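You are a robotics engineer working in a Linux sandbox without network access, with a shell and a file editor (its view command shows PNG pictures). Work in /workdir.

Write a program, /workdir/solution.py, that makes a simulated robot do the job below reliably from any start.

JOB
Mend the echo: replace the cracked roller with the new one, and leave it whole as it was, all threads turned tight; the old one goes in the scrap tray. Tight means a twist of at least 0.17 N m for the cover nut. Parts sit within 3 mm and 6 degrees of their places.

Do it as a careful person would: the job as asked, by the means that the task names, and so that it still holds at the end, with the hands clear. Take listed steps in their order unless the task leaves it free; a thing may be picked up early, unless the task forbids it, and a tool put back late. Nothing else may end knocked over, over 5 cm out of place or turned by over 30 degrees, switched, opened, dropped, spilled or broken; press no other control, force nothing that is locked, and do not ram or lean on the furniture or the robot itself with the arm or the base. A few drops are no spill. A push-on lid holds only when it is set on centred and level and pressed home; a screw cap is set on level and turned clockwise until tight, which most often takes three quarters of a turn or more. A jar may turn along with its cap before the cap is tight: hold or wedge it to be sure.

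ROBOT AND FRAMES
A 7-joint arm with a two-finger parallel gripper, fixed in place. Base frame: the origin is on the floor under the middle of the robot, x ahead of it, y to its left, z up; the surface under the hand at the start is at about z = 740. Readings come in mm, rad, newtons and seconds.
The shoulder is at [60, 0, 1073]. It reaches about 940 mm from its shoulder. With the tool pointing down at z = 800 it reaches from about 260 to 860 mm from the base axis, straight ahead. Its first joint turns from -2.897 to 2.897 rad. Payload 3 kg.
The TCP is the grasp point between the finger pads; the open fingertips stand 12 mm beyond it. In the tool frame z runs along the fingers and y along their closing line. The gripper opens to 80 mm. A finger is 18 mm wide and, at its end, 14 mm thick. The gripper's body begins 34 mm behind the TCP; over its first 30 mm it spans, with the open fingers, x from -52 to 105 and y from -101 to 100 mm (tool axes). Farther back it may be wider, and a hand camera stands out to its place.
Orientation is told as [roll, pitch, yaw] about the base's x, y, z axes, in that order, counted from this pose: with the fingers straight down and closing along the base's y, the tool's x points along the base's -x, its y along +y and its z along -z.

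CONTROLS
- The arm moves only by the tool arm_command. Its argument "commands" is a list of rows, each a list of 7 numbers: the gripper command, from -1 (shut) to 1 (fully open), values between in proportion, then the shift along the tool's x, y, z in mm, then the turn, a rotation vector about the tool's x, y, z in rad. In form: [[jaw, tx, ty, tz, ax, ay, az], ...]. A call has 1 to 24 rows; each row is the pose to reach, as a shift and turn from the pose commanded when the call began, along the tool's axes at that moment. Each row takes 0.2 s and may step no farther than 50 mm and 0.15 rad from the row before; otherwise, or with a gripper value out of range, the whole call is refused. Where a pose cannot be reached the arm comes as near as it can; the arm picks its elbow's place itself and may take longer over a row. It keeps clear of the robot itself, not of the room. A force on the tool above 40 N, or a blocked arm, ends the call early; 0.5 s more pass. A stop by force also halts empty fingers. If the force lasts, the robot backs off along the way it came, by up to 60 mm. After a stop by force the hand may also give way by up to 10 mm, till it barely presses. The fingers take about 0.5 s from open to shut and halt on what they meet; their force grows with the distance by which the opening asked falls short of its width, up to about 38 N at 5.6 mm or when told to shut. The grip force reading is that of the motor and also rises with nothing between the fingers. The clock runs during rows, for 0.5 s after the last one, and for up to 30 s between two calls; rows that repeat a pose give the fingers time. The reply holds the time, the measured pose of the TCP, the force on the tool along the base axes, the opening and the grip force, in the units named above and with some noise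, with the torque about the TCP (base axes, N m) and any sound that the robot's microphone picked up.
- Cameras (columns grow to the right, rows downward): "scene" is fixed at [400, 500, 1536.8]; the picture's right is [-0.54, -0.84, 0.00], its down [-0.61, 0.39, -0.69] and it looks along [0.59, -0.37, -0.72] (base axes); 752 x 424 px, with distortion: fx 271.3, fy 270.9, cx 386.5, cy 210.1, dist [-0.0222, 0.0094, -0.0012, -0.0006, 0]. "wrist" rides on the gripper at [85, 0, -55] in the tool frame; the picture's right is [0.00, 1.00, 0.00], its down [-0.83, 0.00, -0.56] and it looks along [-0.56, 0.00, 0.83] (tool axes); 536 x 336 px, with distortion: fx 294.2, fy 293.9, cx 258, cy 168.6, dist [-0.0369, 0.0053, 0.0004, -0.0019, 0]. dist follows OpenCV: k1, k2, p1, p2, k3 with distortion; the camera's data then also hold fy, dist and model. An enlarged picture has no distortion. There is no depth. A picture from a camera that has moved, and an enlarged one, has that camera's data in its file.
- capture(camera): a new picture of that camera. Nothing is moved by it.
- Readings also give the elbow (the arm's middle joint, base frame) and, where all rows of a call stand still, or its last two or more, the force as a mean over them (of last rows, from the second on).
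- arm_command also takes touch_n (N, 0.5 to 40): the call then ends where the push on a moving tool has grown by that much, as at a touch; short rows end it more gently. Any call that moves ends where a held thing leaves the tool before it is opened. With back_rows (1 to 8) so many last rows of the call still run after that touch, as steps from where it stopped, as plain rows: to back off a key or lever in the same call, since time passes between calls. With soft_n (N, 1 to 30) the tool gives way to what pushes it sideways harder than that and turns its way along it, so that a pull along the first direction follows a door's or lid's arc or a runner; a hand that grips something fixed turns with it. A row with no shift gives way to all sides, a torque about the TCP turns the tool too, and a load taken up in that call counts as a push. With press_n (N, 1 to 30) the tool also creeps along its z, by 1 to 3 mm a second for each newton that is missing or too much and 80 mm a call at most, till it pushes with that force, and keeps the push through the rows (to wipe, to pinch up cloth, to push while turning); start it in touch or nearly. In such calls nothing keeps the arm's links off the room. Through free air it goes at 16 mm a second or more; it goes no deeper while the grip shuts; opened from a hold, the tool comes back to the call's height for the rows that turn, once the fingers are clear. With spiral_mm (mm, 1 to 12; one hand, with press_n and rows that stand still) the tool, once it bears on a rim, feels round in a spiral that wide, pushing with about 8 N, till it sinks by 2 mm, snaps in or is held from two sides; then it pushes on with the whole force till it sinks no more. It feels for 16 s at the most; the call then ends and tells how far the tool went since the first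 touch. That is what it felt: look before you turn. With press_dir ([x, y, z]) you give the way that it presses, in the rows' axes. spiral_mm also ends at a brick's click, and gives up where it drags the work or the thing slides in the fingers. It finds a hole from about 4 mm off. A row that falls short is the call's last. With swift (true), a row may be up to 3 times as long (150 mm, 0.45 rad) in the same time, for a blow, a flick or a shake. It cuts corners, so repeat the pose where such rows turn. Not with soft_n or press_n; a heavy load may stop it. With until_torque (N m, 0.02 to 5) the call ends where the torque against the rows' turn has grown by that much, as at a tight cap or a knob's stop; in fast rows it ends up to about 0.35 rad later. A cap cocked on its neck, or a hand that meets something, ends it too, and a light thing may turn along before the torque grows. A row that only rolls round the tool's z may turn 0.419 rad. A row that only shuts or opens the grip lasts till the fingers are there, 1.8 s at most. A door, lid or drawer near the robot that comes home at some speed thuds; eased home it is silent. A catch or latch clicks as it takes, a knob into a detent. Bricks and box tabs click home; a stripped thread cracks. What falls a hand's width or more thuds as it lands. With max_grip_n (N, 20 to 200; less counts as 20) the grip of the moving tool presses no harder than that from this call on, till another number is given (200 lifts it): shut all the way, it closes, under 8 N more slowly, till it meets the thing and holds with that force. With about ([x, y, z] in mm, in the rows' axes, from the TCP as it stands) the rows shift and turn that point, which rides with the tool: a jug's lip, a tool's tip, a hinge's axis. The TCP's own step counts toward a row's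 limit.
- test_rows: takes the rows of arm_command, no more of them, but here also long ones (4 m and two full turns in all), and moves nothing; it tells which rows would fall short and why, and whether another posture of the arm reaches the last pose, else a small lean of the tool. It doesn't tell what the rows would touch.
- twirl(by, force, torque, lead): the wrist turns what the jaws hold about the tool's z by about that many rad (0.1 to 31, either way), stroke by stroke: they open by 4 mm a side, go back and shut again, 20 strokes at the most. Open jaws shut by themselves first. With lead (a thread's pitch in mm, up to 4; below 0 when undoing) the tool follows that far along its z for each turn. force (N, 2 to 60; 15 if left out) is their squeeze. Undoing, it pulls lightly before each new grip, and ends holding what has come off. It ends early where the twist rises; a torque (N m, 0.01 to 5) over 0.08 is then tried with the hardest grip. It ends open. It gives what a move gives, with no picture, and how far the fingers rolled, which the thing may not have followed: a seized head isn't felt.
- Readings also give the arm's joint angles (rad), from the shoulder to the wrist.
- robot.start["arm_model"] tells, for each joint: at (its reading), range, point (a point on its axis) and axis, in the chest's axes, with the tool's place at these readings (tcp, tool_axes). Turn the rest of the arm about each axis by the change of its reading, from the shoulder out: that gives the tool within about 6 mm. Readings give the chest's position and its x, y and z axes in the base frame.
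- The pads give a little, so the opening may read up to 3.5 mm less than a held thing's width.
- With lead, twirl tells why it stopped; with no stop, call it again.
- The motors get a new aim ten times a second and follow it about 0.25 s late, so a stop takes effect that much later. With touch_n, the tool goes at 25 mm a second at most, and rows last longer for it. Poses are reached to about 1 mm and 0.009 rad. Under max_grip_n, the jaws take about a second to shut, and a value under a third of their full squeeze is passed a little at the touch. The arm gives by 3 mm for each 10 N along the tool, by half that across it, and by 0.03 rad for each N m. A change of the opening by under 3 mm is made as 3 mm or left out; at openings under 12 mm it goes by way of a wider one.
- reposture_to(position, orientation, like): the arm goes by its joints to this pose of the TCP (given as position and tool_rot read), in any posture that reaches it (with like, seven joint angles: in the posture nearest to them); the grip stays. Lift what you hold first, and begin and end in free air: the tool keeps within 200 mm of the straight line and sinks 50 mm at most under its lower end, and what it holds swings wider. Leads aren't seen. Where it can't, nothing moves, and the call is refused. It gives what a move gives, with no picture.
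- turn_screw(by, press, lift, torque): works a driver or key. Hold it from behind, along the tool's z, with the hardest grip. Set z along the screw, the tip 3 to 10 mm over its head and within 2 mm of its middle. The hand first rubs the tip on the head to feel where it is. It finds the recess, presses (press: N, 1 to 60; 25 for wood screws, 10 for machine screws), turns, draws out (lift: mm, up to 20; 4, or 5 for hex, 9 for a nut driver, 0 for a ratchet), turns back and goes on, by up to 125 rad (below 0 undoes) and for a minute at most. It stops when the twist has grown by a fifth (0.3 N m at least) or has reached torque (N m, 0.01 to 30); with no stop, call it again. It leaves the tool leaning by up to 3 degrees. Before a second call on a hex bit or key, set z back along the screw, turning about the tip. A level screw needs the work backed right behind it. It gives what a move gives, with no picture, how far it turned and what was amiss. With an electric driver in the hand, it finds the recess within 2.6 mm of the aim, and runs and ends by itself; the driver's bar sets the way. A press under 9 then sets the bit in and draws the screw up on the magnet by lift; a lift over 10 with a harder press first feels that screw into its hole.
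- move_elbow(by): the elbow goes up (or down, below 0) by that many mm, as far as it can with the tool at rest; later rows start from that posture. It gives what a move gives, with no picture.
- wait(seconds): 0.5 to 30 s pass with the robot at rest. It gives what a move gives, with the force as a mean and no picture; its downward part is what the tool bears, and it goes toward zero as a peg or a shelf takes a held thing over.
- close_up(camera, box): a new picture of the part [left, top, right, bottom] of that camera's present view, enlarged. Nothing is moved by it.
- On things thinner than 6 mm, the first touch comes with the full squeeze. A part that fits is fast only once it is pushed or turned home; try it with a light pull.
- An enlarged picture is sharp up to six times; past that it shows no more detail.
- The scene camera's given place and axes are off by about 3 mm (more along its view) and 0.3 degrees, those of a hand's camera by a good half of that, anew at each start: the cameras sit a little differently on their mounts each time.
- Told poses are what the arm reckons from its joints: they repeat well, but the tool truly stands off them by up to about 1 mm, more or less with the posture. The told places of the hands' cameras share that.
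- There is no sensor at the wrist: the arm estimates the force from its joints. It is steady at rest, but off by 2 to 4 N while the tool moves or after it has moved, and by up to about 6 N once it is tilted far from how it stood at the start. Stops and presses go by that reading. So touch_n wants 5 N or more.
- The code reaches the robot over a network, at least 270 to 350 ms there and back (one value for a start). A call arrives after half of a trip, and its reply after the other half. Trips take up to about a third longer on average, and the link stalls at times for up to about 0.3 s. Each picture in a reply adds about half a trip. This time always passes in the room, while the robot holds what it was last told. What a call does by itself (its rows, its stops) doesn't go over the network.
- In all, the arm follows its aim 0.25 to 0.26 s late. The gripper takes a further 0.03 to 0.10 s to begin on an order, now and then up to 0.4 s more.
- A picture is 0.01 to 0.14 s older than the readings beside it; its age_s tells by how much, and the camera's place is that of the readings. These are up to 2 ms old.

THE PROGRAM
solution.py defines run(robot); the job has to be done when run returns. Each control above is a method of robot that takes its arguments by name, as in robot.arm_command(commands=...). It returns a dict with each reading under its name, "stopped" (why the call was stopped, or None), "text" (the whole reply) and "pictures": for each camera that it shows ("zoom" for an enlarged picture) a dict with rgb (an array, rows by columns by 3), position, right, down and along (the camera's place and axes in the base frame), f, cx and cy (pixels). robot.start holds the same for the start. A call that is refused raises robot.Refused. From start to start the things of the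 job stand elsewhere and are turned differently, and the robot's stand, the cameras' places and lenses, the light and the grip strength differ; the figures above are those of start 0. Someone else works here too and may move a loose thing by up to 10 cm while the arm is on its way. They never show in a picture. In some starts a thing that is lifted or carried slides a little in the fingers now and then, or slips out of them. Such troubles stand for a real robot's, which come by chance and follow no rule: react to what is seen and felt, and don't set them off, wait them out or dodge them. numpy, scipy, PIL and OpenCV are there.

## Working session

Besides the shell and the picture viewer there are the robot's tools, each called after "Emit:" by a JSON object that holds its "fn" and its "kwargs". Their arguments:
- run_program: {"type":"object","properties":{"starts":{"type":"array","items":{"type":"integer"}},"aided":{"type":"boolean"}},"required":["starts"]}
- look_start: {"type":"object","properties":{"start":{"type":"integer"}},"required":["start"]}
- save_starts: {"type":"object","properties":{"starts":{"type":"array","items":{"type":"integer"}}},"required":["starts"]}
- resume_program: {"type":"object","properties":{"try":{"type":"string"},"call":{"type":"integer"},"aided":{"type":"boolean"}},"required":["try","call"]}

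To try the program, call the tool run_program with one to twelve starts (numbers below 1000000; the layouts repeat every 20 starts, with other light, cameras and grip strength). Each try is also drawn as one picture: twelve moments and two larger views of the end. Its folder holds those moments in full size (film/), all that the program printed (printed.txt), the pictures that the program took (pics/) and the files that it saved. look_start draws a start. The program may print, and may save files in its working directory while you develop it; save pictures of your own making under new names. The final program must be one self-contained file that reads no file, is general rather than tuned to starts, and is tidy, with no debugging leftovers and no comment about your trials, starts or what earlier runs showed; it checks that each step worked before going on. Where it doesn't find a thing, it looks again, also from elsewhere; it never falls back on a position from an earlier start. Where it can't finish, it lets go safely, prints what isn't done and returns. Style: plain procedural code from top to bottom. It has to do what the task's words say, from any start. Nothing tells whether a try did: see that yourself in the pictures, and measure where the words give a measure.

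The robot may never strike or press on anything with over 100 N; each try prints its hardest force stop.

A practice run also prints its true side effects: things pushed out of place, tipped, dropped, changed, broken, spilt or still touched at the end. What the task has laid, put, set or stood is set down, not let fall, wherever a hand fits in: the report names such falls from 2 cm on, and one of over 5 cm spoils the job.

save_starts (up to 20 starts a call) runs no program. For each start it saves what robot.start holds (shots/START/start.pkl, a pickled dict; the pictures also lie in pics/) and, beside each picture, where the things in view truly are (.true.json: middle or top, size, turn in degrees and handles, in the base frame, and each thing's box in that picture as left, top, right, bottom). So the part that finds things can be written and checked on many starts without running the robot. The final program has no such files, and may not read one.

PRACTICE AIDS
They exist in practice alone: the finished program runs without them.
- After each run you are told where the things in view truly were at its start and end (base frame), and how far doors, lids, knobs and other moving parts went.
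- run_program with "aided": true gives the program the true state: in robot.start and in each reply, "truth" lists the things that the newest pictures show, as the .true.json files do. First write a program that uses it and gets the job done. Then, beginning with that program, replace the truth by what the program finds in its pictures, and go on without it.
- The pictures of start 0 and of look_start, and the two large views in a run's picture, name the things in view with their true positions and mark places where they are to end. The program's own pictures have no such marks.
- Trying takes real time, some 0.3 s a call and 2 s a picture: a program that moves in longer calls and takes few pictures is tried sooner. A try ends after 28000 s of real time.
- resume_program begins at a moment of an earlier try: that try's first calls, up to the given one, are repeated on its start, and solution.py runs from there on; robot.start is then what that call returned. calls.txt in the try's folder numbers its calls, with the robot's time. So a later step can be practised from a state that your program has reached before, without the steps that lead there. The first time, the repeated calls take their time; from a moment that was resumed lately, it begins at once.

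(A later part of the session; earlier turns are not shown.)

```bash
cd /workdir && cat src/a_head.py src/b_*.py
```

```text
"""Replace the tape echo's cracked pinch roller.

The nuts, the head cover and the roller's cap come off and are set aside, the cracked roller goes
into the scrap tray, and the echo is put together again around the new roller. Every step looks for
its part first and again afterwards, and is done over until the part is where it belongs.
Lengths are in mm and angles in rad. Places on the echo are told in its own frame: the origin is the
middle of the deck, x runs along the cover and y towards the rear.
"""
from contextlib import suppress
from types import SimpleNamespace

import cv2
import numpy as np
from scipy.ndimage import gaussian_filter1d, map_coordinates
from scipy.spatial.transform import Rotation

UP = np.array([0.0, 0.0, 1.0])
FINGERS_DOWN = np.diag([-1.0, 1.0, -1.0])
SHOULDER = np.array([60.0, 0.0])
SHOULDER_Z = 1073.0

TABLE_Z = 740.0
DECK_Z = 802.0
DECK_HALF = (116.0, 76.0)
STUDS = ((-98.0, -25.0), (98.0, -25.0))
SPINDLE = (36.0, -25.0)
COVER_MIDDLE = (0.0, -25.0)
NUT_SPOTS = ((-46.0, 27.0), (52.0, 28.0))
CAP_SPOT = (4.0, 27.0)
TAPE_LOOP = ((-72, -9), (67, -9), (101, 19), (73, 61), (-62, 63), (-101, 20), (-72, -9))
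# The echo's body, knobs, tape guides, heads, capstan, spindle and studs: x, y, half x, half y, top.
FIXTURES = ((0, 0, 119, 79, DECK_Z), (48, -85, 43, 5, 785),
            (-59.5, 59.5, 6, 6, 815), (70, 57.5, 6, 6, 815), (-97.5, 20.5, 6, 6, 815), (97.5, 21.5, 6, 6, 815),
            (-56, -16.5, 5, 5, 814), (-33, -16.5, 5, 5, 814), (-9.5, -16.5, 5, 5, 814), (36, -6, 2, 2, 820),
            (36, -25, 2, 2, 827), (-98, -25, 4, 4, 847), (98, -25, 4, 4, 847))
THREAD_STROKES = 12
TRAVEL_Z = 900.0
PITCHES = (0.0, 0.2, -0.2, 0.32, -0.32, -0.42, 0.45, 0.6, 0.75)
LEAN_RANGE = (-0.5, 0.95)
LEAST_SCORE = 0.43
RULED_OUT = 1000.0
CELL = 4.0
MAP_HALF = 1000.0

# width: the opening read when the part is held. grip: the TCP's height over its middle. squeeze: in newtons.
# seat: the height of its middle when fitted. tip: the same when it stands on the tip of its pin.
# above, below: the round edges seen from there, each as (radius, depth, side, weight); side 1 is brighter
# inside, -1 darker and 0 either, and an edge of weight -1 must not show. wall: the depths under the top
# between which the part has its full radius.
NUT = SimpleNamespace(radius=11.65, height=15.0, width=23.0, grip=8.5, squeeze=200, seat=843.5, tip=854.5,
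                      above=((11.65, 0, 0, 1.5), (2.77, 0, -1, 1.5), (7.0, 0, 0, -1)),
                      below=((11.65, 5, 0, 1), (7.0, 0, 0, 1), (2.77, 0, -1, 1)), wall=(0.0, 10.0))
CAP = SimpleNamespace(radius=9.0, height=12.0, width=17.0, grip=9.0, squeeze=30, seat=825.0, tip=833.0,
                      above=((8.0, 0, 0, 1.5), (9.0, 1, 0, 1.5), (2.6, 0, -1, -1)),
                      below=((9.0, 0, 0, 1), (2.6, 0, -1, 1)), wall=(1.0, 12.3))
ROLLER_FACE = ((15.5, 0.5, 0, 1), (8.04, 0, 1, 1), (4.1, 0, -1, 1))
ROLLER = SimpleNamespace(radius=15.5, height=14.0, width=30.4, grip=7.6, squeeze=25, seat=811.0, tip=834.0,
                         above=ROLLER_FACE, below=ROLLER_FACE, wall=(0.5, 13.5))
COVER = SimpleNamespace(radius=25.0, height=20.0, width=49.5, grip=5.5, squeeze=25, seat=826.0, tip=840.0)

S = SimpleNamespace()


class Setback(Exception):
    """A step went wrong and can be tried again."""


class Unfinished(Exception):
    """The job cannot go on."""


class Missing(Unfinished):
    """A part is nowhere to be seen."""


# ---------------------------------------------------------------- geometry

def wrap(angle):
    return (angle + np.pi) % (2 * np.pi) - np.pi


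def heading(angle):
    return np.array([np.cos(angle), np.sin(angle), 0.0])


def unit(vectors):
    return vectors / np.maximum(np.linalg.norm(vectors, axis=-1, keepdims=True), 1e-9)


def turn_z(angle):
    return Rotation.from_euler('z', angle).as_matrix()


def euler_axes(angles):
    return Rotation.from_euler('xyz', angles).as_matrix()


def tool_axes(yaw, pitch=0.0):
    return euler_axes([0.0, pitch, yaw]) @ FINGERS_DOWN


def yaw_of(axes):
    return np.arctan2(axes[1, 0], axes[0, 0])


def azimuth(point):
    return np.arctan2(point[1] - SHOULDER[1], point[0] - SHOULDER[0])


def reach_of(points):
    return np.linalg.norm(np.asarray(points)[..., :2] - SHOULDER, axis=-1)


def at_height(points, z):
    points = np.asarray(points, float)[..., :2]
    return np.concatenate([points, np.full(points.shape[:-1] + (1,), z)], -1)


def placed(points, pose):
    """Points of a thing that stands at pose, which is x, y and yaw, in the base frame."""
    return points @ turn_z(pose[2]).T + at_height(pose, 0.0)


def on_echo(place, z):
    return placed(at_height(place, z), S.echo)


def in_echo_frame(points):
    return (points - at_height(S.echo, 0.0)) @ turn_z(S.echo[2])


def echo_offset(point, place):
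    """How far a point is from being over a place on the echo."""
    return np.linalg.norm(in_echo_frame(point)[:2] - place)


def square_grid(middle, half, step, z):
    line = np.arange(-half, half + step / 2, step)
    return at_height(np.stack(np.meshgrid(middle[0] + line, middle[1] + line), -1), z)


def block(xs, ys, zs, step):
    """Points no more than step apart that fill a box, given by its ranges along x, y and z."""
    lines = [np.linspace(low, high, int(np.ceil((high - low) / step)) + 1) for low, high in (xs, ys, zs)]
    return np.stack(np.meshgrid(*lines), -1).reshape(-1, 3)


# ---------------------------------------------------------------- pictures and edges

def view_of(picture, on_hand=True):
    """A picture with its camera as told, and the pose of the hand that carries it."""
    return SimpleNamespace(
        rgb=picture['rgb'], grey=picture['rgb'].astype(np.float32) @ np.float32([0.5, 0.4, 0.1]),
        told_eye=np.array(picture['position'], float),
        told_axes=np.array([picture['right'], picture['down'], picture['along']], float).T,
        focal=np.array([picture['f'], picture.get('fy', picture['f'])]),
        centre=np.array([picture['cx'], picture['cy']]) - 0.5, dist=picture.get('dist', np.zeros(5)),
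        on_hand=on_hand, position=S.position, axes=S.axes, opening=S.opening)


def eye_of(view):
    return view.told_eye + view.axes @ S.mount[:3] * view.on_hand


def project(view, points):
    """Pixels of points in the base frame, with the hand camera's mounting error taken out."""
    axes = Rotation.from_rotvec(view.axes @ S.mount[3:] * view.on_hand).as_matrix() @ view.told_axes
    local = (points - eye_of(view)) @ axes
    depth = np.maximum(local[..., 2], 1.0)
    x, y = np.clip(local[..., 0] / depth, -2, 2), np.clip(local[..., 1] / depth, -2, 2)
    k1, k2, p1, p2, k3 = view.dist
    r2 = x * x + y * y
    scale = 1 + r2 * (k1 + r2 * (k2 + r2 * k3))
    bent = np.stack([x * scale + 2 * p1 * x * y + p2 * (r2 + 2 * x * x),
                     y * scale + 2 * p2 * x * y + p1 * (r2 + 2 * y * y)], -1)
    return np.where(local[..., 2:] > 1, bent * view.focal + view.centre, -1e4)


def shown(view, points, pixels, margin=2):
    """Which of the points are inside the picture and not behind a finger."""
    rows, columns = view.grey.shape
    inside = (pixels > margin).all(-1) & (pixels < np.array([columns, rows]) - 1 - margin).all(-1)
    if not view.on_hand:
        return inside
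    eye = (eye_of(view) - view.position) @ view.axes
    ray = (points - eye_of(view)) @ view.axes
    share = -eye[0] / np.minimum(ray[..., 0], -1e-6)
    hit = eye + share[..., None] * ray
    return inside & ~((share < 0.9) & (hit[..., 2] < 22) & (abs(hit[..., 1]) > view.opening / 2 - 6))


def sample(image, pixels):
    """Image values at an array (rows, columns, 2) of pixel places."""
    return cv2.remap(image, pixels.astype(np.float32), None, cv2.INTER_LINEAR, borderMode=cv2.BORDER_REPLICATE)


def gradient(grey, blur):
    smooth = cv2.GaussianBlur(np.log(grey + 20), (0, 0), blur)
    return np.dstack([cv2.Sobel(smooth, cv2.CV_32F, 1, 0), cv2.Sobel(smooth, cv2.CV_32F, 0, 1)]) * blur / 8


def edge_pixels(view, points, tangents):
    """Pixels of an outline and the normals that point to its left, which is a top face's inside."""
    pixels = project(view, points)
    along = unit(project(view, points + 0.2 * tangents) - pixels)
    return pixels, np.stack([along[..., 1], -along[..., 0]], -1)


def edge_support(view, slopes, outline):
    """How well each of many outlines lies on the picture's edges, from 0 to 1, for edges in four directions."""
    points, tangents, sides, weights = outline
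    pixels, normals = edge_pixels(view, points, tangents)
    slope = sample(slopes, pixels)
    across = (slope * normals).sum(-1)
    along2 = (slope * slope).sum(-1) - across ** 2
    support = across ** 2 / (across ** 2 + 4 * along2 + 0.018 ** 2) * (across * sides >= 0)
    seen = weights * shown(view, points, pixels)
    shares = (normals @ np.array([(1, 0.7, 0, -0.7), (0, 0.7, 1, 0.7)])) ** 2
    found, sought, whole = ((values[:, None] @ shares)[:, 0]
                            for values in (support * seen, seen.clip(0), weights.clip(0)))
    return found / np.maximum(sought, 0.8 * whole + 1e-6)


def find_edges(view, outline, reach):
    """The strongest edge within reach (pixels) of each point of an outline, and how many were sought."""
    points, tangents, sides, weights = outline
    pixels, normals = edge_pixels(view, points, tangents)
    index = np.flatnonzero(shown(view, points, pixels, reach + 2) & (weights > 0))
    pixels, normals, sides = pixels[index], normals[index], sides[index, None]
    steps = np.arange(-reach - 2, reach + 2.1, 0.25)
    lines = pixels[:, None] + steps[:, None] * normals[:, None]
    aside = normals[:, None, ::-1] * [1, -1]
    profile = sum(map_coordinates(view.grey, np.moveaxis(lines + k * aside, -1, 0)[::-1], order=1, mode='nearest')
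                  for k in (-1, 0, 1)) / 3
    slope = 4 * gaussian_filter1d(profile, 3, axis=1, order=1)
    slope = np.where(sides == 0, abs(slope), slope * sides)
    best = np.argmax(slope[:, 8:-8], axis=1) + 8
    before, peak, after = (slope[np.arange(len(index)), best + k] for k in (-1, 0, 1))
    offset = steps[best] + 0.125 * (before - after) / np.minimum(before - 2 * peak + after, -1e-6)
    good = (peak > 1 + 0.02 * profile.mean(1)) & (peak > before) & (peak > after)
    return index[good], (pixels + offset[:, None] * normals)[good], normals[good], len(index)


def fit_edges(views, outline_of, start, spread, reaches):
    """Fit the numbers of outline_of(numbers, view) to the edges in the views.

    spread is how far each number may be from its start. Returns the numbers, the share of the
    visible outline that was found on an edge, and how many points that is.
    """
    start, spread = np.array(start, float), np.array(spread, float)
    numbers = start.copy()
    for reach in reaches:
        edges = [find_edges(view, outline_of(numbers, view), reach) for view in views]

        def misfit(trial):
            return np.concatenate([((project(view, outline_of(trial, view)[0][index]) - pixels) * normals).sum(-1)
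                                   for view, (index, pixels, normals, _) in zip(views, edges)])

        for _ in range(5):
            errors = misfit(numbers)
            jacobian = np.array([misfit(numbers + 0.01 * step) - errors for step in np.diag(spread)]).T / 0.01
            trust = 1 / (1 + (errors / (0.2 * reach)) ** 2)
            normal = jacobian.T @ (jacobian * trust[:, None]) + np.eye(len(spread))
            numbers -= spread * np.linalg.solve(normal, jacobian.T @ (errors * trust) + (numbers - start) / spread)
    found = int((abs(misfit(numbers)) < 0.4 * reaches[-1]).sum())
    return numbers, found / max(1, sum(edge[3] for edge in edges)), found


def polyline(corners, step, value, z):
    """Points and tangents along level, straight edges, and a value repeated for each."""
    points, tangents = [], []
    for a, b in zip(at_height(corners[:-1], z), at_height(corners[1:], z)):
        count = max(1, round(np.linalg.norm(b - a) / step))
        points += [a + (b - a) * (i + 0.5) / count for i in range(count)]
        tangents += [unit(b - a)] * count
    return np.array(points), np.array(tangents), np.full(len(points), value)


# ---------------------------------------------------------------- the echo

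DECK_EDGES = polyline(np.array([(-1, -1), (1, -1), (1, 1), (-1, 1), (-1, -1)]) * DECK_HALF, 4.0, 1, DECK_Z)


def deck_outline(pose, view=None):
    """The deck's edges for a pose; a fourth number raises them."""
    points, tangents, sides = DECK_EDGES
    return placed(points, pose) + sum(pose[3:]) * UP, tangents @ turn_z(pose[2]).T, sides, np.ones(len(sides))


def deck_candidates(views, count=4):
    """Poses at which a bright rectangle of the deck's size and height shows in the views."""
    grid = square_grid((0, 0), 900, 3.0, DECK_Z)
    field, seen = np.zeros(grid.shape[:2] + (2,), np.float32), np.zeros(grid.shape[:2], np.float32)
    for view in views:
        pixels = project(view, grid)
        visible = shown(view, grid, pixels, 5)
        slope = gradient(sample(cv2.GaussianBlur(view.grey, (0, 0), 0.7), pixels), 1.3)
        field += visible[..., None] * slope / (np.linalg.norm(slope, axis=-1, keepdims=True) + 0.08)
        seen += visible
    field /= np.sqrt(np.maximum(seen, 1))[..., None]
    best, best_yaw = np.zeros_like(seen), np.zeros_like(seen)
    for yaw in np.arange(0, np.pi, np.pi / 60):
        points, tangents = deck_outline((0, 0, yaw))[:2]
        kernel = np.zeros((97, 97, 2), np.float32)
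        cells = np.round(points[:, :2] / 3).astype(int) + 48
        np.add.at(kernel, (cells[:, 1], cells[:, 0]), np.cross(UP, tangents)[:, :2])
        score = sum(cv2.filter2D(field[..., k], -1, kernel[..., k]) for k in (0, 1))
        best_yaw[score > best] = yaw
        best = np.maximum(best, score)
    best[(reach_of(grid) < 250) | (reach_of(grid) > 850) | (abs(azimuth(grid.T).T - 0.25) > 1.85)] = 0
    poses = []
    for _ in range(count):
        cell = np.unravel_index(np.argmax(best), best.shape)
        poses.append(np.array([*grid[cell][:2], best_yaw[cell]]))
        best[np.linalg.norm(grid - grid[cell], axis=-1) < 50] = 0
    return poses


def find_deck(views):
    """The deck's pose, up to a half turn, and the share of its outline that the best view confirms."""
    results = []
    for pose in deck_candidates(views):
        for view in views:
            fitted, share, found = fit_edges([view], deck_outline, [*pose, 0], (5, 5, 0.05, 5), (7, 4, 3))
            results.append((min(share, found / len(DECK_EDGES[0]) / 0.8), fitted[:3]))
    share, pose = max(results, key=lambda result: result[0])
    return pose, share


def face_front(views, pose):
    """Turn a deck pose by half a turn if the dark cover lies on its rear half."""
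    strip = np.stack(np.meshgrid(np.arange(-60, 61, 5.0), np.arange(-35, -19, 5.0)), -1)
    brightness = []
    for yaw in (pose[2], pose[2] + np.pi):
        points = placed(at_height(strip, COVER.seat + COVER.height / 2), (pose[0], pose[1], yaw))
        values = [sample(view.grey, project(view, points))[shown(view, points, project(view, points))]
                  for view in views]
        brightness.append(np.median(np.concatenate(values)))
    return np.array([pose[0], pose[1], wrap(pose[2] + np.pi * (brightness[0] > brightness[1]))])


def calibrate(views):
    """Fit the echo's pose and the hand camera's mounting error to the deck as seen from all sides."""
    def outline_of(numbers, view):
        S.mount = numbers[3:]
        return deck_outline(numbers[:3])

    numbers, share, _ = fit_edges(views, outline_of, [*S.echo, *S.mount],
                                  (5, 5, 0.05, 2, 2, 3, 0.005, 0.005, 0.005), (9, 6, 3, 2))
    S.echo, S.mount = numbers[:3], numbers[3:]
    return share
```

```bash
cd /workdir && cat src/c_*.py src/d_*.py
```

```text
# ---------------------------------------------------------------- the table and the loose things

def echo_distance(points, knobs=11.0):
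    """Level distance from the echo's body and the knobs on its front; below 0 over it."""
    outside = abs(in_echo_frame(points)[..., :2] + (0, knobs / 2)) - (120, 80 + knobs / 2)
    return np.linalg.norm(np.maximum(outside, 0), axis=-1) + np.minimum(outside.max(-1), 0)


def behind_echo(eye, points):
    crossings = [points + (eye - points) * (z - points[..., 2:]) / (eye[2] - points[..., 2:])
                 for z in (TABLE_Z + 25, DECK_Z)]
    return (echo_distance(points) < 0) | (echo_distance(crossings[0]) < 0) | (echo_distance(crossings[1]) < 0)


def colours_at(view, points):
    """Log colours at a grid of points on the table, and where the view shows them."""
    pixels = project(view, points)
    colours = np.log(sample(cv2.GaussianBlur(view.rgb.astype(np.float32), (0, 0), 1.2), pixels) + 5)
    return colours, shown(view, points, pixels, 4) & ~behind_echo(eye_of(view), points)


def distance_map(mask):
    return cv2.distanceTransform(np.uint8(mask), cv2.DIST_L2, 5) * CELL


def map_cells(values, points):
    last = len(values) - 1
    cells = np.clip(np.round((points[..., :2] / MAP_HALF + 1) * last / 2).astype(int), 0, last)
    return cells[..., 1], cells[..., 0]


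def map_value(values, points):
    return values[map_cells(values, points)]


def map_table(views):
    """Map the table by its colour: the bare room round each spot, and where the hand may meet clutter."""
    grid = square_grid((0, 0), MAP_HALF, CELL, TABLE_Z)
    gap = echo_distance(grid)
    layers = [colours_at(view, grid) for view in views]
    near = np.concatenate([(colours[..., 0] - colours[..., 2])[seen & (gap > 25) & (gap < 130)]
                           for colours, seen in layers])
    counts, bounds = np.histogram(near, np.arange(-0.5, 0.7, 0.01))
    tint = bounds[np.argmax(gaussian_filter1d(counts.astype(float), 2))] + 0.005
    bare = np.zeros(gap.shape, bool)
    clutter = np.float32((reach_of(grid) > 450) & (gap > 30))
    for colours, seen in layers:
        warmth = colours[..., 0] - colours[..., 2] - tint
        plain = seen & (abs(warmth) < 0.07) & (np.linalg.norm(np.gradient(colours[..., 1]), axis=0) < 0.06)
        bare |= plain
        if plain.any():
            light_wood = (colours[..., 0] > np.median(colours[..., 0][plain])) & ~is_red(colours)
            clutter = np.where(seen & (warmth > 0.3), 0.1 * light_wood, clutter)
    bare = cv2.morphologyEx(np.uint8(bare), cv2.MORPH_OPEN, np.ones((5, 5), np.uint8))
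    _, labels, stats, _ = cv2.connectedComponentsWithStats(bare, connectivity=4)
    bare = np.isin(labels, [k for k in np.unique(labels[gap < 60]) if k and stats[k, cv2.CC_STAT_AREA] > 400])
    if not bare.any():
        raise Unfinished('no bare table was found')
    hull = cv2.convexHull(np.argwhere(bare)[:, ::-1].astype(np.int32))
    S.room = distance_map(bare)
    S.on_table = distance_map(cv2.fillConvexPoly(np.zeros(gap.shape, np.uint8), hull, 1) == 0) < 25
    clutter = cv2.morphologyEx(np.float32(clutter * ~bare), cv2.MORPH_OPEN, np.ones((9, 9), np.uint8))
    S.clutter = cv2.morphologyEx(clutter, cv2.MORPH_CLOSE, np.ones((15, 15), np.uint8)) * ~bare
    S.clutter_depth = distance_map(S.clutter > 0.5)


def is_red(colours):
    red, green, blue = np.moveaxis(colours, -1, 0)
    return (red - green > 0.42) & (red - green > 1.25 * (green - blue))


def find_tray(view):
    """The red tray's pose and area, and whether the view shows all of it; None if it shows none."""
    grid = square_grid(eye_of(view), 600, 3.0, TABLE_Z + 13)
    colours, seen = colours_at(view, grid)
    red = np.uint8(is_red(colours) & seen & map_value(S.on_table, grid))
    red = cv2.morphologyEx(red, cv2.MORPH_CLOSE, np.ones((5, 5), np.uint8))
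    best = None
    for contour in cv2.findContours(red, cv2.RETR_EXTERNAL, cv2.CHAIN_APPROX_NONE)[0]:
        middle, sides, angle = cv2.minAreaRect(np.float32(grid[contour[:, 0, 1], contour[:, 0, 0], :2]))
        area = 9 * cv2.contourArea(contour)
        if area > 2500 and max(sides) < 140 and (best is None or area > best.area):
            best = SimpleNamespace(pose=np.array([*middle, np.radians(angle)]), area=area,
                                   whole=min(sides) > 92 and area > 0.8 * sides[0] * sides[1])
    return best


# ---------------------------------------------------------------- the parts in pictures

def round_outline(part, middles, axes, eye):
    """The edges of round parts as seen from eye: points, tangents, sides and weights."""
    middles, axis = middles[..., None, :], axes[..., None, :, 2]
    sight = eye - middles
    upper = (sight * axis).sum(-1, keepdims=True) > 0
    axis = np.where(upper, axis, -axis)
    over = (sight * axis).sum(-1, keepdims=True)
    flat = sight - over * axis
    toward = unit(flat)
    aside = np.cross(axis, toward)
    tables = [np.array([(*ring, angle, 0) for ring in rings
                        for angle in np.linspace(0, 2 * np.pi, 48 // len(rings), endpoint=False)]
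                       + [(part.radius, far, 0, 1, angle, 1) for angle in np.linspace(-1.1, 1.1, 12)]
                       + [(part.radius, depth, 0, 1, angle, 2) for angle in (-1.5, 1.5)
                          for depth in np.linspace(near + 2, far - 2, 4)])
              for rings, (near, far) in ((part.above, part.wall), (part.below, part.height - np.flip(part.wall)))]
    radius, depth, sides, weights, angle, kind = np.split(np.where(upper, *tables), 6, axis=-1)
    points = middles + (part.height / 2 - depth) * axis + radius * (np.cos(angle) * toward + np.sin(angle) * aside)
    tangents = np.where(kind == 2, axis, np.cos(angle) * aside - np.sin(angle) * toward)
    distance = np.linalg.norm(sight, axis=-1, keepdims=True)
    wall = np.clip((np.linalg.norm(flat, axis=-1, keepdims=True) - part.radius) / distance / 0.3, 0, 1)
    face = np.clip((over - part.height / 2) / distance / 0.2, 0, 1)
    weights *= np.where(kind > 0, wall, np.where((radius < 0.8 * part.radius) | (np.cos(angle) > 0), face, depth != 1))
    return points, tangents, sides[..., 0], weights[..., 0]


def cover_edges():
    """Points, tangents and thicknesses of the end frames and ears, and of the clear hood's long edges."""
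    half = [polyline(np.array(corners, float), step, thickness, z) for corners, step, thickness, z in (
        ([(79.5, 13), (79.5, 25), (73.5, 25), (73.5, -25), (79.5, -25), (79.5, -13)], 5.0, 3.0, 10.0),
        ([(82, -12), (110, -12), (110, 12), (82, 12)], 5.0, 3.0, 10.0),
        ([(70, 25), (-70, 25)], 14.0, 0.0, 10.0), ([(70, 25), (-70, 25)], 20.0, 0.0, -10.0))]
    points, tangents, thicknesses = (np.concatenate(column) for column in zip(*half))
    return np.vstack([points, points * [-1, -1, 1]]), np.vstack([tangents, -tangents]), np.tile(thicknesses, 2)


COVER_EDGES = cover_edges()


def cover_outline(middles, axes, eye):
    points, tangents, thicknesses = COVER_EDGES
    points = middles[..., None, :] + points @ np.swapaxes(axes, -1, -2)
    tangents = np.broadcast_to(tangents @ np.swapaxes(axes, -1, -2), points.shape)
    up = axes[..., None, :, 2]
    facing = ((eye - points) * np.cross(tangents, up)).sum(-1) > 0
    return points - (facing * thicknesses)[..., None] * up, tangents, np.zeros(facing.shape), np.ones(facing.shape)


def part_outline(part, middles, axes, view):
    if part is COVER:
        return cover_outline(middles, axes, eye_of(view))
    return round_outline(part, middles, axes, eye_of(view))


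def pixels_per_mm(view, points):
    return view.focal[0] / np.median(np.linalg.norm(points - eye_of(view), axis=-1))


def pose_scores(views, part, middles, axes, grain):
    """How well the views confirm each of many poses of a part, from 0 to 1; grain is the error allowed.

    Of several views the best two count, each by its weakest direction, so that straight edges don't pass for a part.
    """
    scores = np.zeros((len(views), len(middles), 4))
    for view, row in zip(views, scores):
        slopes = gradient(view.grey, max(0.9, 0.6 * grain * pixels_per_mm(view, middles)))
        for first in range(0, len(middles), 2000):
            some = slice(first, first + 2000)
            row[some] = edge_support(view, slopes, part_outline(part, middles[some], axes[some], view))
    if len(views) == 1:
        return scores[0].mean(-1)
    return np.sqrt(np.sort(scores.min(-1).clip(0), axis=0)[-2:].prod(0))


def nudged(middles, axes, steps):
    return middles + steps[..., :3], Rotation.from_rotvec(steps[..., 3:]).as_matrix() @ axes


def fit_pose(views, part, middle, axes, freedom, grain):
    """The score, middle and axes of the pose that fits the views best.

    Each row of freedom is a shift and a turn by which the part may be off the given pose, either way.
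    """
    random = np.random.default_rng(0)
    freedom = np.array(freedom, float)
    count = 250 * len(freedom) ** 2
    best = np.zeros((1, len(freedom)))
    for spread, coarseness in ((1.0, 0.8), (0.3, 0.4), (0.15, 0.1), (0.06, 0.0)):
        tries = random.choice(best, count) + spread * random.uniform(-1, 1, (count, len(freedom)))
        tries = np.vstack([best, np.clip(tries, -1, 1)])
        scores = pose_scores(views, part, *nudged(middle, axes, tries @ freedom), grain + coarseness)
        best = tries[np.argsort(0.04 * np.linalg.norm(tries, axis=-1) - scores)[:round(100 * spread)]]
        best = np.vstack([best, np.zeros(len(freedom))])

    def outline_of(numbers, view):
        return part_outline(part, *nudged(middle, axes, numbers @ freedom), view)

    scale = pixels_per_mm(views[0], middle)
    numbers = fit_edges(views, outline_of, best[0], np.full(len(freedom), 0.1),
                        (max(2, round(0.6 * scale)), max(2, round(0.35 * scale))))[0]
    return (scores.max(), *nudged(middle, axes, numbers @ freedom))


def freedom_of(shifts=(), turns=()):
    return [[*shift, 0, 0, 0] for shift in shifts] + [[0, 0, 0, *turn] for turn in turns]


# ---------------------------------------------------------------- what stands on the table

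def seated_axes():
    """The axes of a fitted part. The cover's x points the way in which the hand faces while it holds it."""
    return turn_z(S.echo[2] + S.cover_side)


def new_item(name, part, place, spot=None, worn=False):
    """A part of the job, as fitted. place is where on the echo it belongs, spot where on the deck it waits."""
    return SimpleNamespace(name=name, part=part, place=place, spot=spot, worn=worn, lost=False, fast=True,
                           middle=on_echo(place, part.seat), axes=seated_axes(), strokes=THREAD_STROKES, misses=[])


def surface_of(part, step):
    """Points on a part in its own frame."""
    if part is COVER:
        return np.vstack([block((-80, 80), (-25, 25), (10, 10), step), block((-110, 110), (-12, 12), (10, 10), step),
                          block((-80, 80), (-25, -25), (-10, 8), step), block((-80, 80), (25, 25), (-10, 8), step)])
    radius, angle, z = block((0, part.radius / step), (0, 2 * np.pi * part.radius / step),
                             (-part.height / 2 / step, part.height / 2 / step), 1.0).T * step
    skin = (radius == radius.max()) | (abs(z) == z.max())
    radius[(part is NUT) & (z < -2.6)] *= 0.6
    return np.stack([radius * np.cos(angle / part.radius), radius * np.sin(angle / part.radius), z], -1)[skin]


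ECHO_POINTS = np.vstack([block((x - dx, x + dx), (y - dy, y + dy), (z, z), 1.3) for x, y, dx, dy, z in FIXTURES])
TAPE_POINTS = polyline(np.array(TAPE_LOOP, float), 1.0, 0, 812.0)[0]
TRAY_POINTS = block((-49, 49), (-49, 49), (TABLE_Z, TABLE_Z), 1.3)
TRAY_POINTS[:, 2] += np.where(abs(TRAY_POINTS[:, :2]).max(-1) > 45, 26, 4)


def height_map(but=None, tape=True):
    """The height of the table and of the known things on it, leaving out one part."""
    points = np.vstack([placed(ECHO_POINTS, S.echo), placed(TRAY_POINTS, S.tray)] + [placed(TAPE_POINTS, S.echo)] * tape
                       + [item.middle + surface_of(item.part, 1.3) @ item.axes.T for item in S.items
                          if item is not but and item is not S.held and not item.lost])
    ground = np.full((1001, 1001), TABLE_Z, np.float32)
    np.maximum.at(ground, map_cells(ground, points), points[:, 2])
    return ground


def widened(ground, margin):
    size = 2 * round(margin / 2) + 1
    return cv2.dilate(ground, cv2.getStructuringElement(cv2.MORPH_ELLIPSE, (size, size)))


def map_strangers():
    """The height to allow for whatever else stands on the table; the leaflets rise away from their feet."""
    strange = cv2.resize(np.uint8(S.room == 0), (1001, 1001)) & (widened(height_map(), 14) == TABLE_Z)
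    rise = cv2.resize(np.minimum(3 * S.clutter_depth, 120), (1001, 1001))
    S.strangers = TABLE_Z + 52 * cv2.morphologyEx(strange, cv2.MORPH_OPEN, np.ones((7, 7), np.uint8)) + rise


def headroom(ground, origins, offsets):
    """How far the lowest of some points is over the ground, for each of many origins."""
    points = origins[..., None, :] + offsets
    return (points[..., 2] - map_value(ground, points)).min(-1)


# ---------------------------------------------------------------- room for the hand

HAND_BODY = np.vstack([block((-52, 105), (-101, 101), (-34, -34), 8.0),
                       block((-70, -70), (-70, 70), (-240, -70), 14.0)])
HAND_BULK = block((-52, 105), (-101, 101), (-34, -34), 25.0)


def finger_points(opening):
    finger = np.vstack([block((-9, 9), (0, thickness), (z, z), 4.0)
                        for z, thickness in ((12, 14), (0, 16), (-12, 20), (-24, 24))]) + (0, opening / 2, 0)
    return np.vstack([finger, finger * (1, -1, 1)])


def wrist_turn(yaw, point):
    """A tool yaw counted from the arm's direction, within the last joint's range."""
    return wrap(yaw - azimuth(np.asarray(point).T) - 0.785) + 0.785


def posture_cost(tcps, yaw, pitch):
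    """How awkward a pose is for the arm: stretched, with a straight wrist or near the last joint's stop."""
    x, _, z = tool_axes(yaw, pitch).T
    outward = unit(at_height(tcps - at_height(SHOULDER, 0.0), 0.0))
    for _ in range(3):
        side = unit(outward - (outward @ z)[:, None] * z)
        span = tcps - 207 * z - 88 * side - at_height(SHOULDER, SHOULDER_Z)
        length = np.linalg.norm(span, axis=-1, keepdims=True)
        level = unit(at_height(span, 0.0))
        slope = np.arcsin(span[:, 2:] / length) - np.arccos(np.clip((length ** 2 + 47500) / (786 * length), -1, 1))
        outward = np.cos(slope + 0.21) * level + np.sin(slope + 0.21) * UP
    bend = np.arccos(outward @ z)
    turn = wrap(np.arctan2(np.cross(side, x) @ z, -side @ x) - 0.785) + 0.785
    beyond = (length[:, 0] > 705) | (np.maximum(abs(turn - 0.785), abs(wrist_turn(yaw, tcps) - 0.785)) > 2.45)
    return RULED_OUT * beyond + 30 * np.maximum(0, 0.3 - bend) + 1.5 * abs(turn - 0.4)


def clearance_maps(item):
    """For the fingers, the ground without a part at growing margins; last, the ground for the hand's body."""
    ground = height_map(but=item)
    return [height_map(item, tape=False), *(widened(ground, margin) for margin in (2, 5, 10)), widened(height_map(), 7)]


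def hand_cost(maps, tcps, yaw, pitch, opening):
    """How bad it is to have the hand at each of these places."""
    axes = tool_axes(yaw, pitch)
    body_room = headroom(maps[-1], tcps, HAND_BODY @ axes.T)
    cost = RULED_OUT * (body_room < 2) + 0.7 * np.maximum(0, 14 - body_room) + posture_cost(tcps, yaw, pitch)
    fingers, bulk = finger_points(opening) @ axes.T, HAND_BULK @ axes.T
    for ground, penalty in zip(maps, (RULED_OUT, 50, 12, 3)):
        cost += penalty * (headroom(ground, tcps, fingers) < 1)
    if pitch:
        cost += 40 * (headroom(S.strangers, tcps, bulk) < -20)
    return cost + 60 * map_value(S.clutter, tcps[:, None] + bulk).mean(-1)


def tilt_cost(tilt):
    """How bad it is to let go of a part so far from upright: it rights itself, lies down or stands on its head."""
    return np.interp(abs(tilt), (0, 0.5, 0.7, 1.9, 2.1, np.pi), (0, 15, 50, 70, 130, 150))


def levelling_pitch(part, axes_in_tool):
    """The tool's pitch at which a held part stands upright. A roller does so on either face."""
    x, _, z = axes_in_tool[:, 2]
    pitch = np.arctan2(x, -z)
    return wrap(2 * pitch - 0.4) / 2 + 0.2 if part is ROLLER else pitch


def closing_lines(item):
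    """The tool's yaws for gripping a part, each with its span between the fingers and the least that may shrink to."""
    part, axis = item.part, item.axes[:, 2]
    if part is COVER:
        return [(yaw_of(item.axes), part.width, part.width)]
    yaws = np.arange(0, 2 * np.pi, np.pi / 24) + (S.echo[2] if abs(axis[2]) > 0.97 else np.arctan2(axis[1], axis[0]))
    slants = np.arcsin(np.minimum([abs(axis @ heading(yaw + np.pi / 2)) for yaw in yaws], 1))
    spans = part.width * np.cos(slants) + part.height * np.sin(slants)
    return zip(yaws, spans, np.where(slants < 0.14, part.width, part.height))


def misses_near(item, middle):
    return [(yaw, pitch) for where, yaw, pitch in item.misses if np.linalg.norm(where - middle) < 8]


def times_tried(item, yaw, pitch):
    return sum(abs(np.sin(yaw - a)) < 0.3 and abs(pitch - b) < 0.15 for a, b in misses_near(item, item.middle))


def wall_between_pads(item, tcps, yaw, pitch):
    """How many mm of a round part's wall lie between the pads."""
    depths = np.linspace(*item.part.wall, 21)
    line = item.middle + np.outer(item.part.height / 2 - depths, item.axes[:, 2])
    x, _, z = np.moveaxis((line - tcps[:, None]) @ tool_axes(yaw, pitch), -1, 0)
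    return ((abs(x) < 8) & (z < 11)).mean(-1) * np.ptp(depths)


def choose_grasp(item):
    """The best way to take a part as it lies, so that it can be set down upright."""
    part, maps, options = item.part, clearance_maps(item), []
    grip = part.grip if abs(item.axes[2, 2]) > 0.9 else 3.0
    asides = np.arange(-48.0, 49.0, 12.0) if part is COVER else (-4.5, 0.0, 4.5)
    aside, lift = np.reshape(np.meshgrid(asides, (-1.5, 0.0, 1.5, 3.0, 4.5, 6.0)), (2, -1))
    for yaw, span, width in closing_lines(item):
        along = item.axes[:, 0] if part is COVER else heading(yaw)
        tcps = item.middle + aside[:, None] * along + (grip + lift[:, None]) * UP
        for pitch in PITCHES:
            level = levelling_pitch(part, tool_axes(yaw, pitch).T @ item.axes)
            left = level - np.clip(level, *LEAN_RANGE)
            cost = 12 * abs(pitch) + 1.5 * (span - width) + 30 * times_tried(item, yaw, pitch)
            if width != part.width:
                cost += (95 + 90 * abs(item.axes[2, 2])) * (not item.worn)
            elif not item.worn:
                cost += 20 * (abs(level) > 0.1) + tilt_cost(left)
            if part is not COVER and width == part.width:
                cost += 30 * np.maximum(0, 5.5 - wall_between_pads(item, tcps, yaw, pitch))
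            for play in (10, 5):
                costs = cost + 3 * (abs(lift) + 10 - play) + 6.5 * np.sqrt(abs(aside))
                costs += hand_cost(maps, tcps, yaw, pitch, span + play)
                options.append(SimpleNamespace(cost=costs.min(), offset=tcps[np.argmin(costs)] - item.middle, yaw=yaw,
                                               pitch=pitch, span=span, width=width, opening=span + play))
    return min(options, key=lambda option: option.cost)


def resting_tcps(spots, floor, yaw, pitch):
    """The TCPs at which the held part stands on a floor with its middle over the spots."""
    axes = tool_axes(yaw, pitch)
    lowest = (surface_of(S.held.part, 3.0) @ (axes @ S.held_axes).T)[:, 2].min()
    return at_height(spots, floor - lowest) - axes @ S.held_middle


def choose_place(spots, floor, spot_costs):
    """The best of some spots to stand the held part on, as upright as can be: cost, TCP, yaw and pitch."""
    item, maps, options = S.held, clearance_maps(S.held), []
    square = S.held_width == item.part.width
    level, yaws = levelling_pitch(item.part, S.held_axes) * square, S.tray[2] + np.arange(0, 2 * np.pi, np.pi / 12)
    grips = at_height(spots, floor + item.part.height / 2 + item.part.grip)
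    taking = np.array([hand_cost(maps, grips, yaw, 0.0, item.part.width + 10) for yaw in yaws]) * (not item.worn)
    if item.part is not COVER:
        upright = square and LEAN_RANGE[0] <= level <= LEAN_RANGE[1]
        taking[:] = taking.min(0) + (0 if upright else 0.5 * np.minimum(taking, 100).mean(0))
    for pitch in np.unique(np.clip(level, *np.multiply(LEAN_RANGE, [[1.0], [0.9], [0.75], [0.3]]).T)):
        for yaw, taking_costs in zip(yaws, taking):
            axes, tcps = tool_axes(yaw, pitch), resting_tcps(spots, floor, yaw, pitch)
            lowest = min((finger_points(0) @ axes[2]).min(), (HAND_BODY @ axes[2]).min() - 1.5)
            hover = np.clip(1.5 + floor - tcps[0, 2] - lowest, 0, 15)
            tcps += hover * UP
            outline = (S.held_middle + surface_of(item.part, 12.0) @ S.held_axes.T) @ axes.T
            costs = np.maximum(hand_cost(maps, tcps, yaw, pitch, S.opening + 10), taking_costs) + hover
            costs += spot_costs(tcps[:, None] + outline) + RULED_OUT * (headroom(maps[3], tcps, outline) < -3)
            costs += 5 * abs(wrist_turn(yaw, tcps) - wrist_turn(S.angles[2], S.position)) + 2 * tilt_cost(level - pitch)
            options.append((costs.min(), *tcps[np.argmin(costs)], yaw, pitch))
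    cost, *tcp, yaw, pitch = min(options)
    return cost, np.array(tcp), yaw, pitch


def table_cost(item, outlines, start):
    """How bad it is to bring a part from start to each of these outlines on the table."""
    others = [other.middle for other in S.items if other is not item and other.middle[2] < TABLE_Z + 20]
    crowding = sum(np.maximum(0, 120 - np.linalg.norm(outlines - other, axis=-1).min(-1)) for other in others)
    room = map_value(S.room, outlines).min(-1)
    return (RULED_OUT * (room < 2) + 0.5 * np.maximum(0, 40 - room) + 0.12 * crowding
            + 0.05 * np.linalg.norm(outlines.mean(1) - start, axis=-1))


def table_place():
    """Where and how the hand best stands the held part on the bare table."""
    spots = square_grid(S.position, 400, 16.0, TABLE_Z).reshape(-1, 3)
    spots = spots[(map_value(S.room, spots) > S.held.part.radius + 6) & (reach_of(spots) > 320)]
    return choose_place(spots, TABLE_Z, lambda outlines: table_cost(S.held, outlines, S.position))


def choose_drag(item):
    """The best way to slide a part, with the fingertips on its top, to where the hand has room to take it."""
    part, maps, options = item.part, clearance_maps(item), []
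    shifts = square_grid((0, 0), 150, 10.0, 0.0).reshape(-1, 3)
    outline = item.middle + surface_of(part, part.radius / 3) @ item.axes.T
    yaws = np.array([yaw for yaw, _, _ in closing_lines(item)])
    costs = np.min([hand_cost(maps, item.middle + part.grip * UP + shifts, yaw, 0.0, part.width + 10)
                    for yaw in yaws[::6]], axis=0)
    costs += table_cost(item, shifts[:, None] + outline, item.middle) + 0.1 * np.linalg.norm(shifts, axis=-1)
    costs += sum(200 * (headroom(maps[0], share * shifts, outline) < -3) for share in np.linspace(0.2, 1, 5))
    if part is not COVER:
        costs -= 15 * echo_distance(item.middle + 10 * unit(shifts))
    shift, top = shifts[np.argmin(costs)], at_height(item.middle, outline[:, 2].max())
    yaws, opening = (yaws + [-np.pi / 2, np.pi / 2], 60.0) if part is COVER else (yaws, 0.0)
    for yaw in yaws:
        for pitch in (*PITCHES, -0.5, 0.85, 0.95):
            tcp = top - tool_axes(yaw, pitch) @ (-8 * np.sign(pitch), 0, 12)
            cost = hand_cost(maps, np.array([tcp, tcp + shift]), yaw, pitch, opening).max() + 12 * abs(pitch)
            options.append(SimpleNamespace(cost=cost + 30 * times_tried(item, yaw, pitch), shift=shift, tcp=tcp,
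                                           yaw=yaw, pitch=pitch, opening=opening))
    return min(options, key=lambda option: option.cost)


def tray_place():
    """Where and how the hand best stands the held part in the tray."""
    spots = placed(square_grid((0, 0), 18, 6.0, 0.0).reshape(-1, 3), S.tray)
    return choose_place(spots, TABLE_Z + 4, lambda _: 0.2 * np.linalg.norm(spots[:, :2] - S.tray[:2], axis=-1))
```

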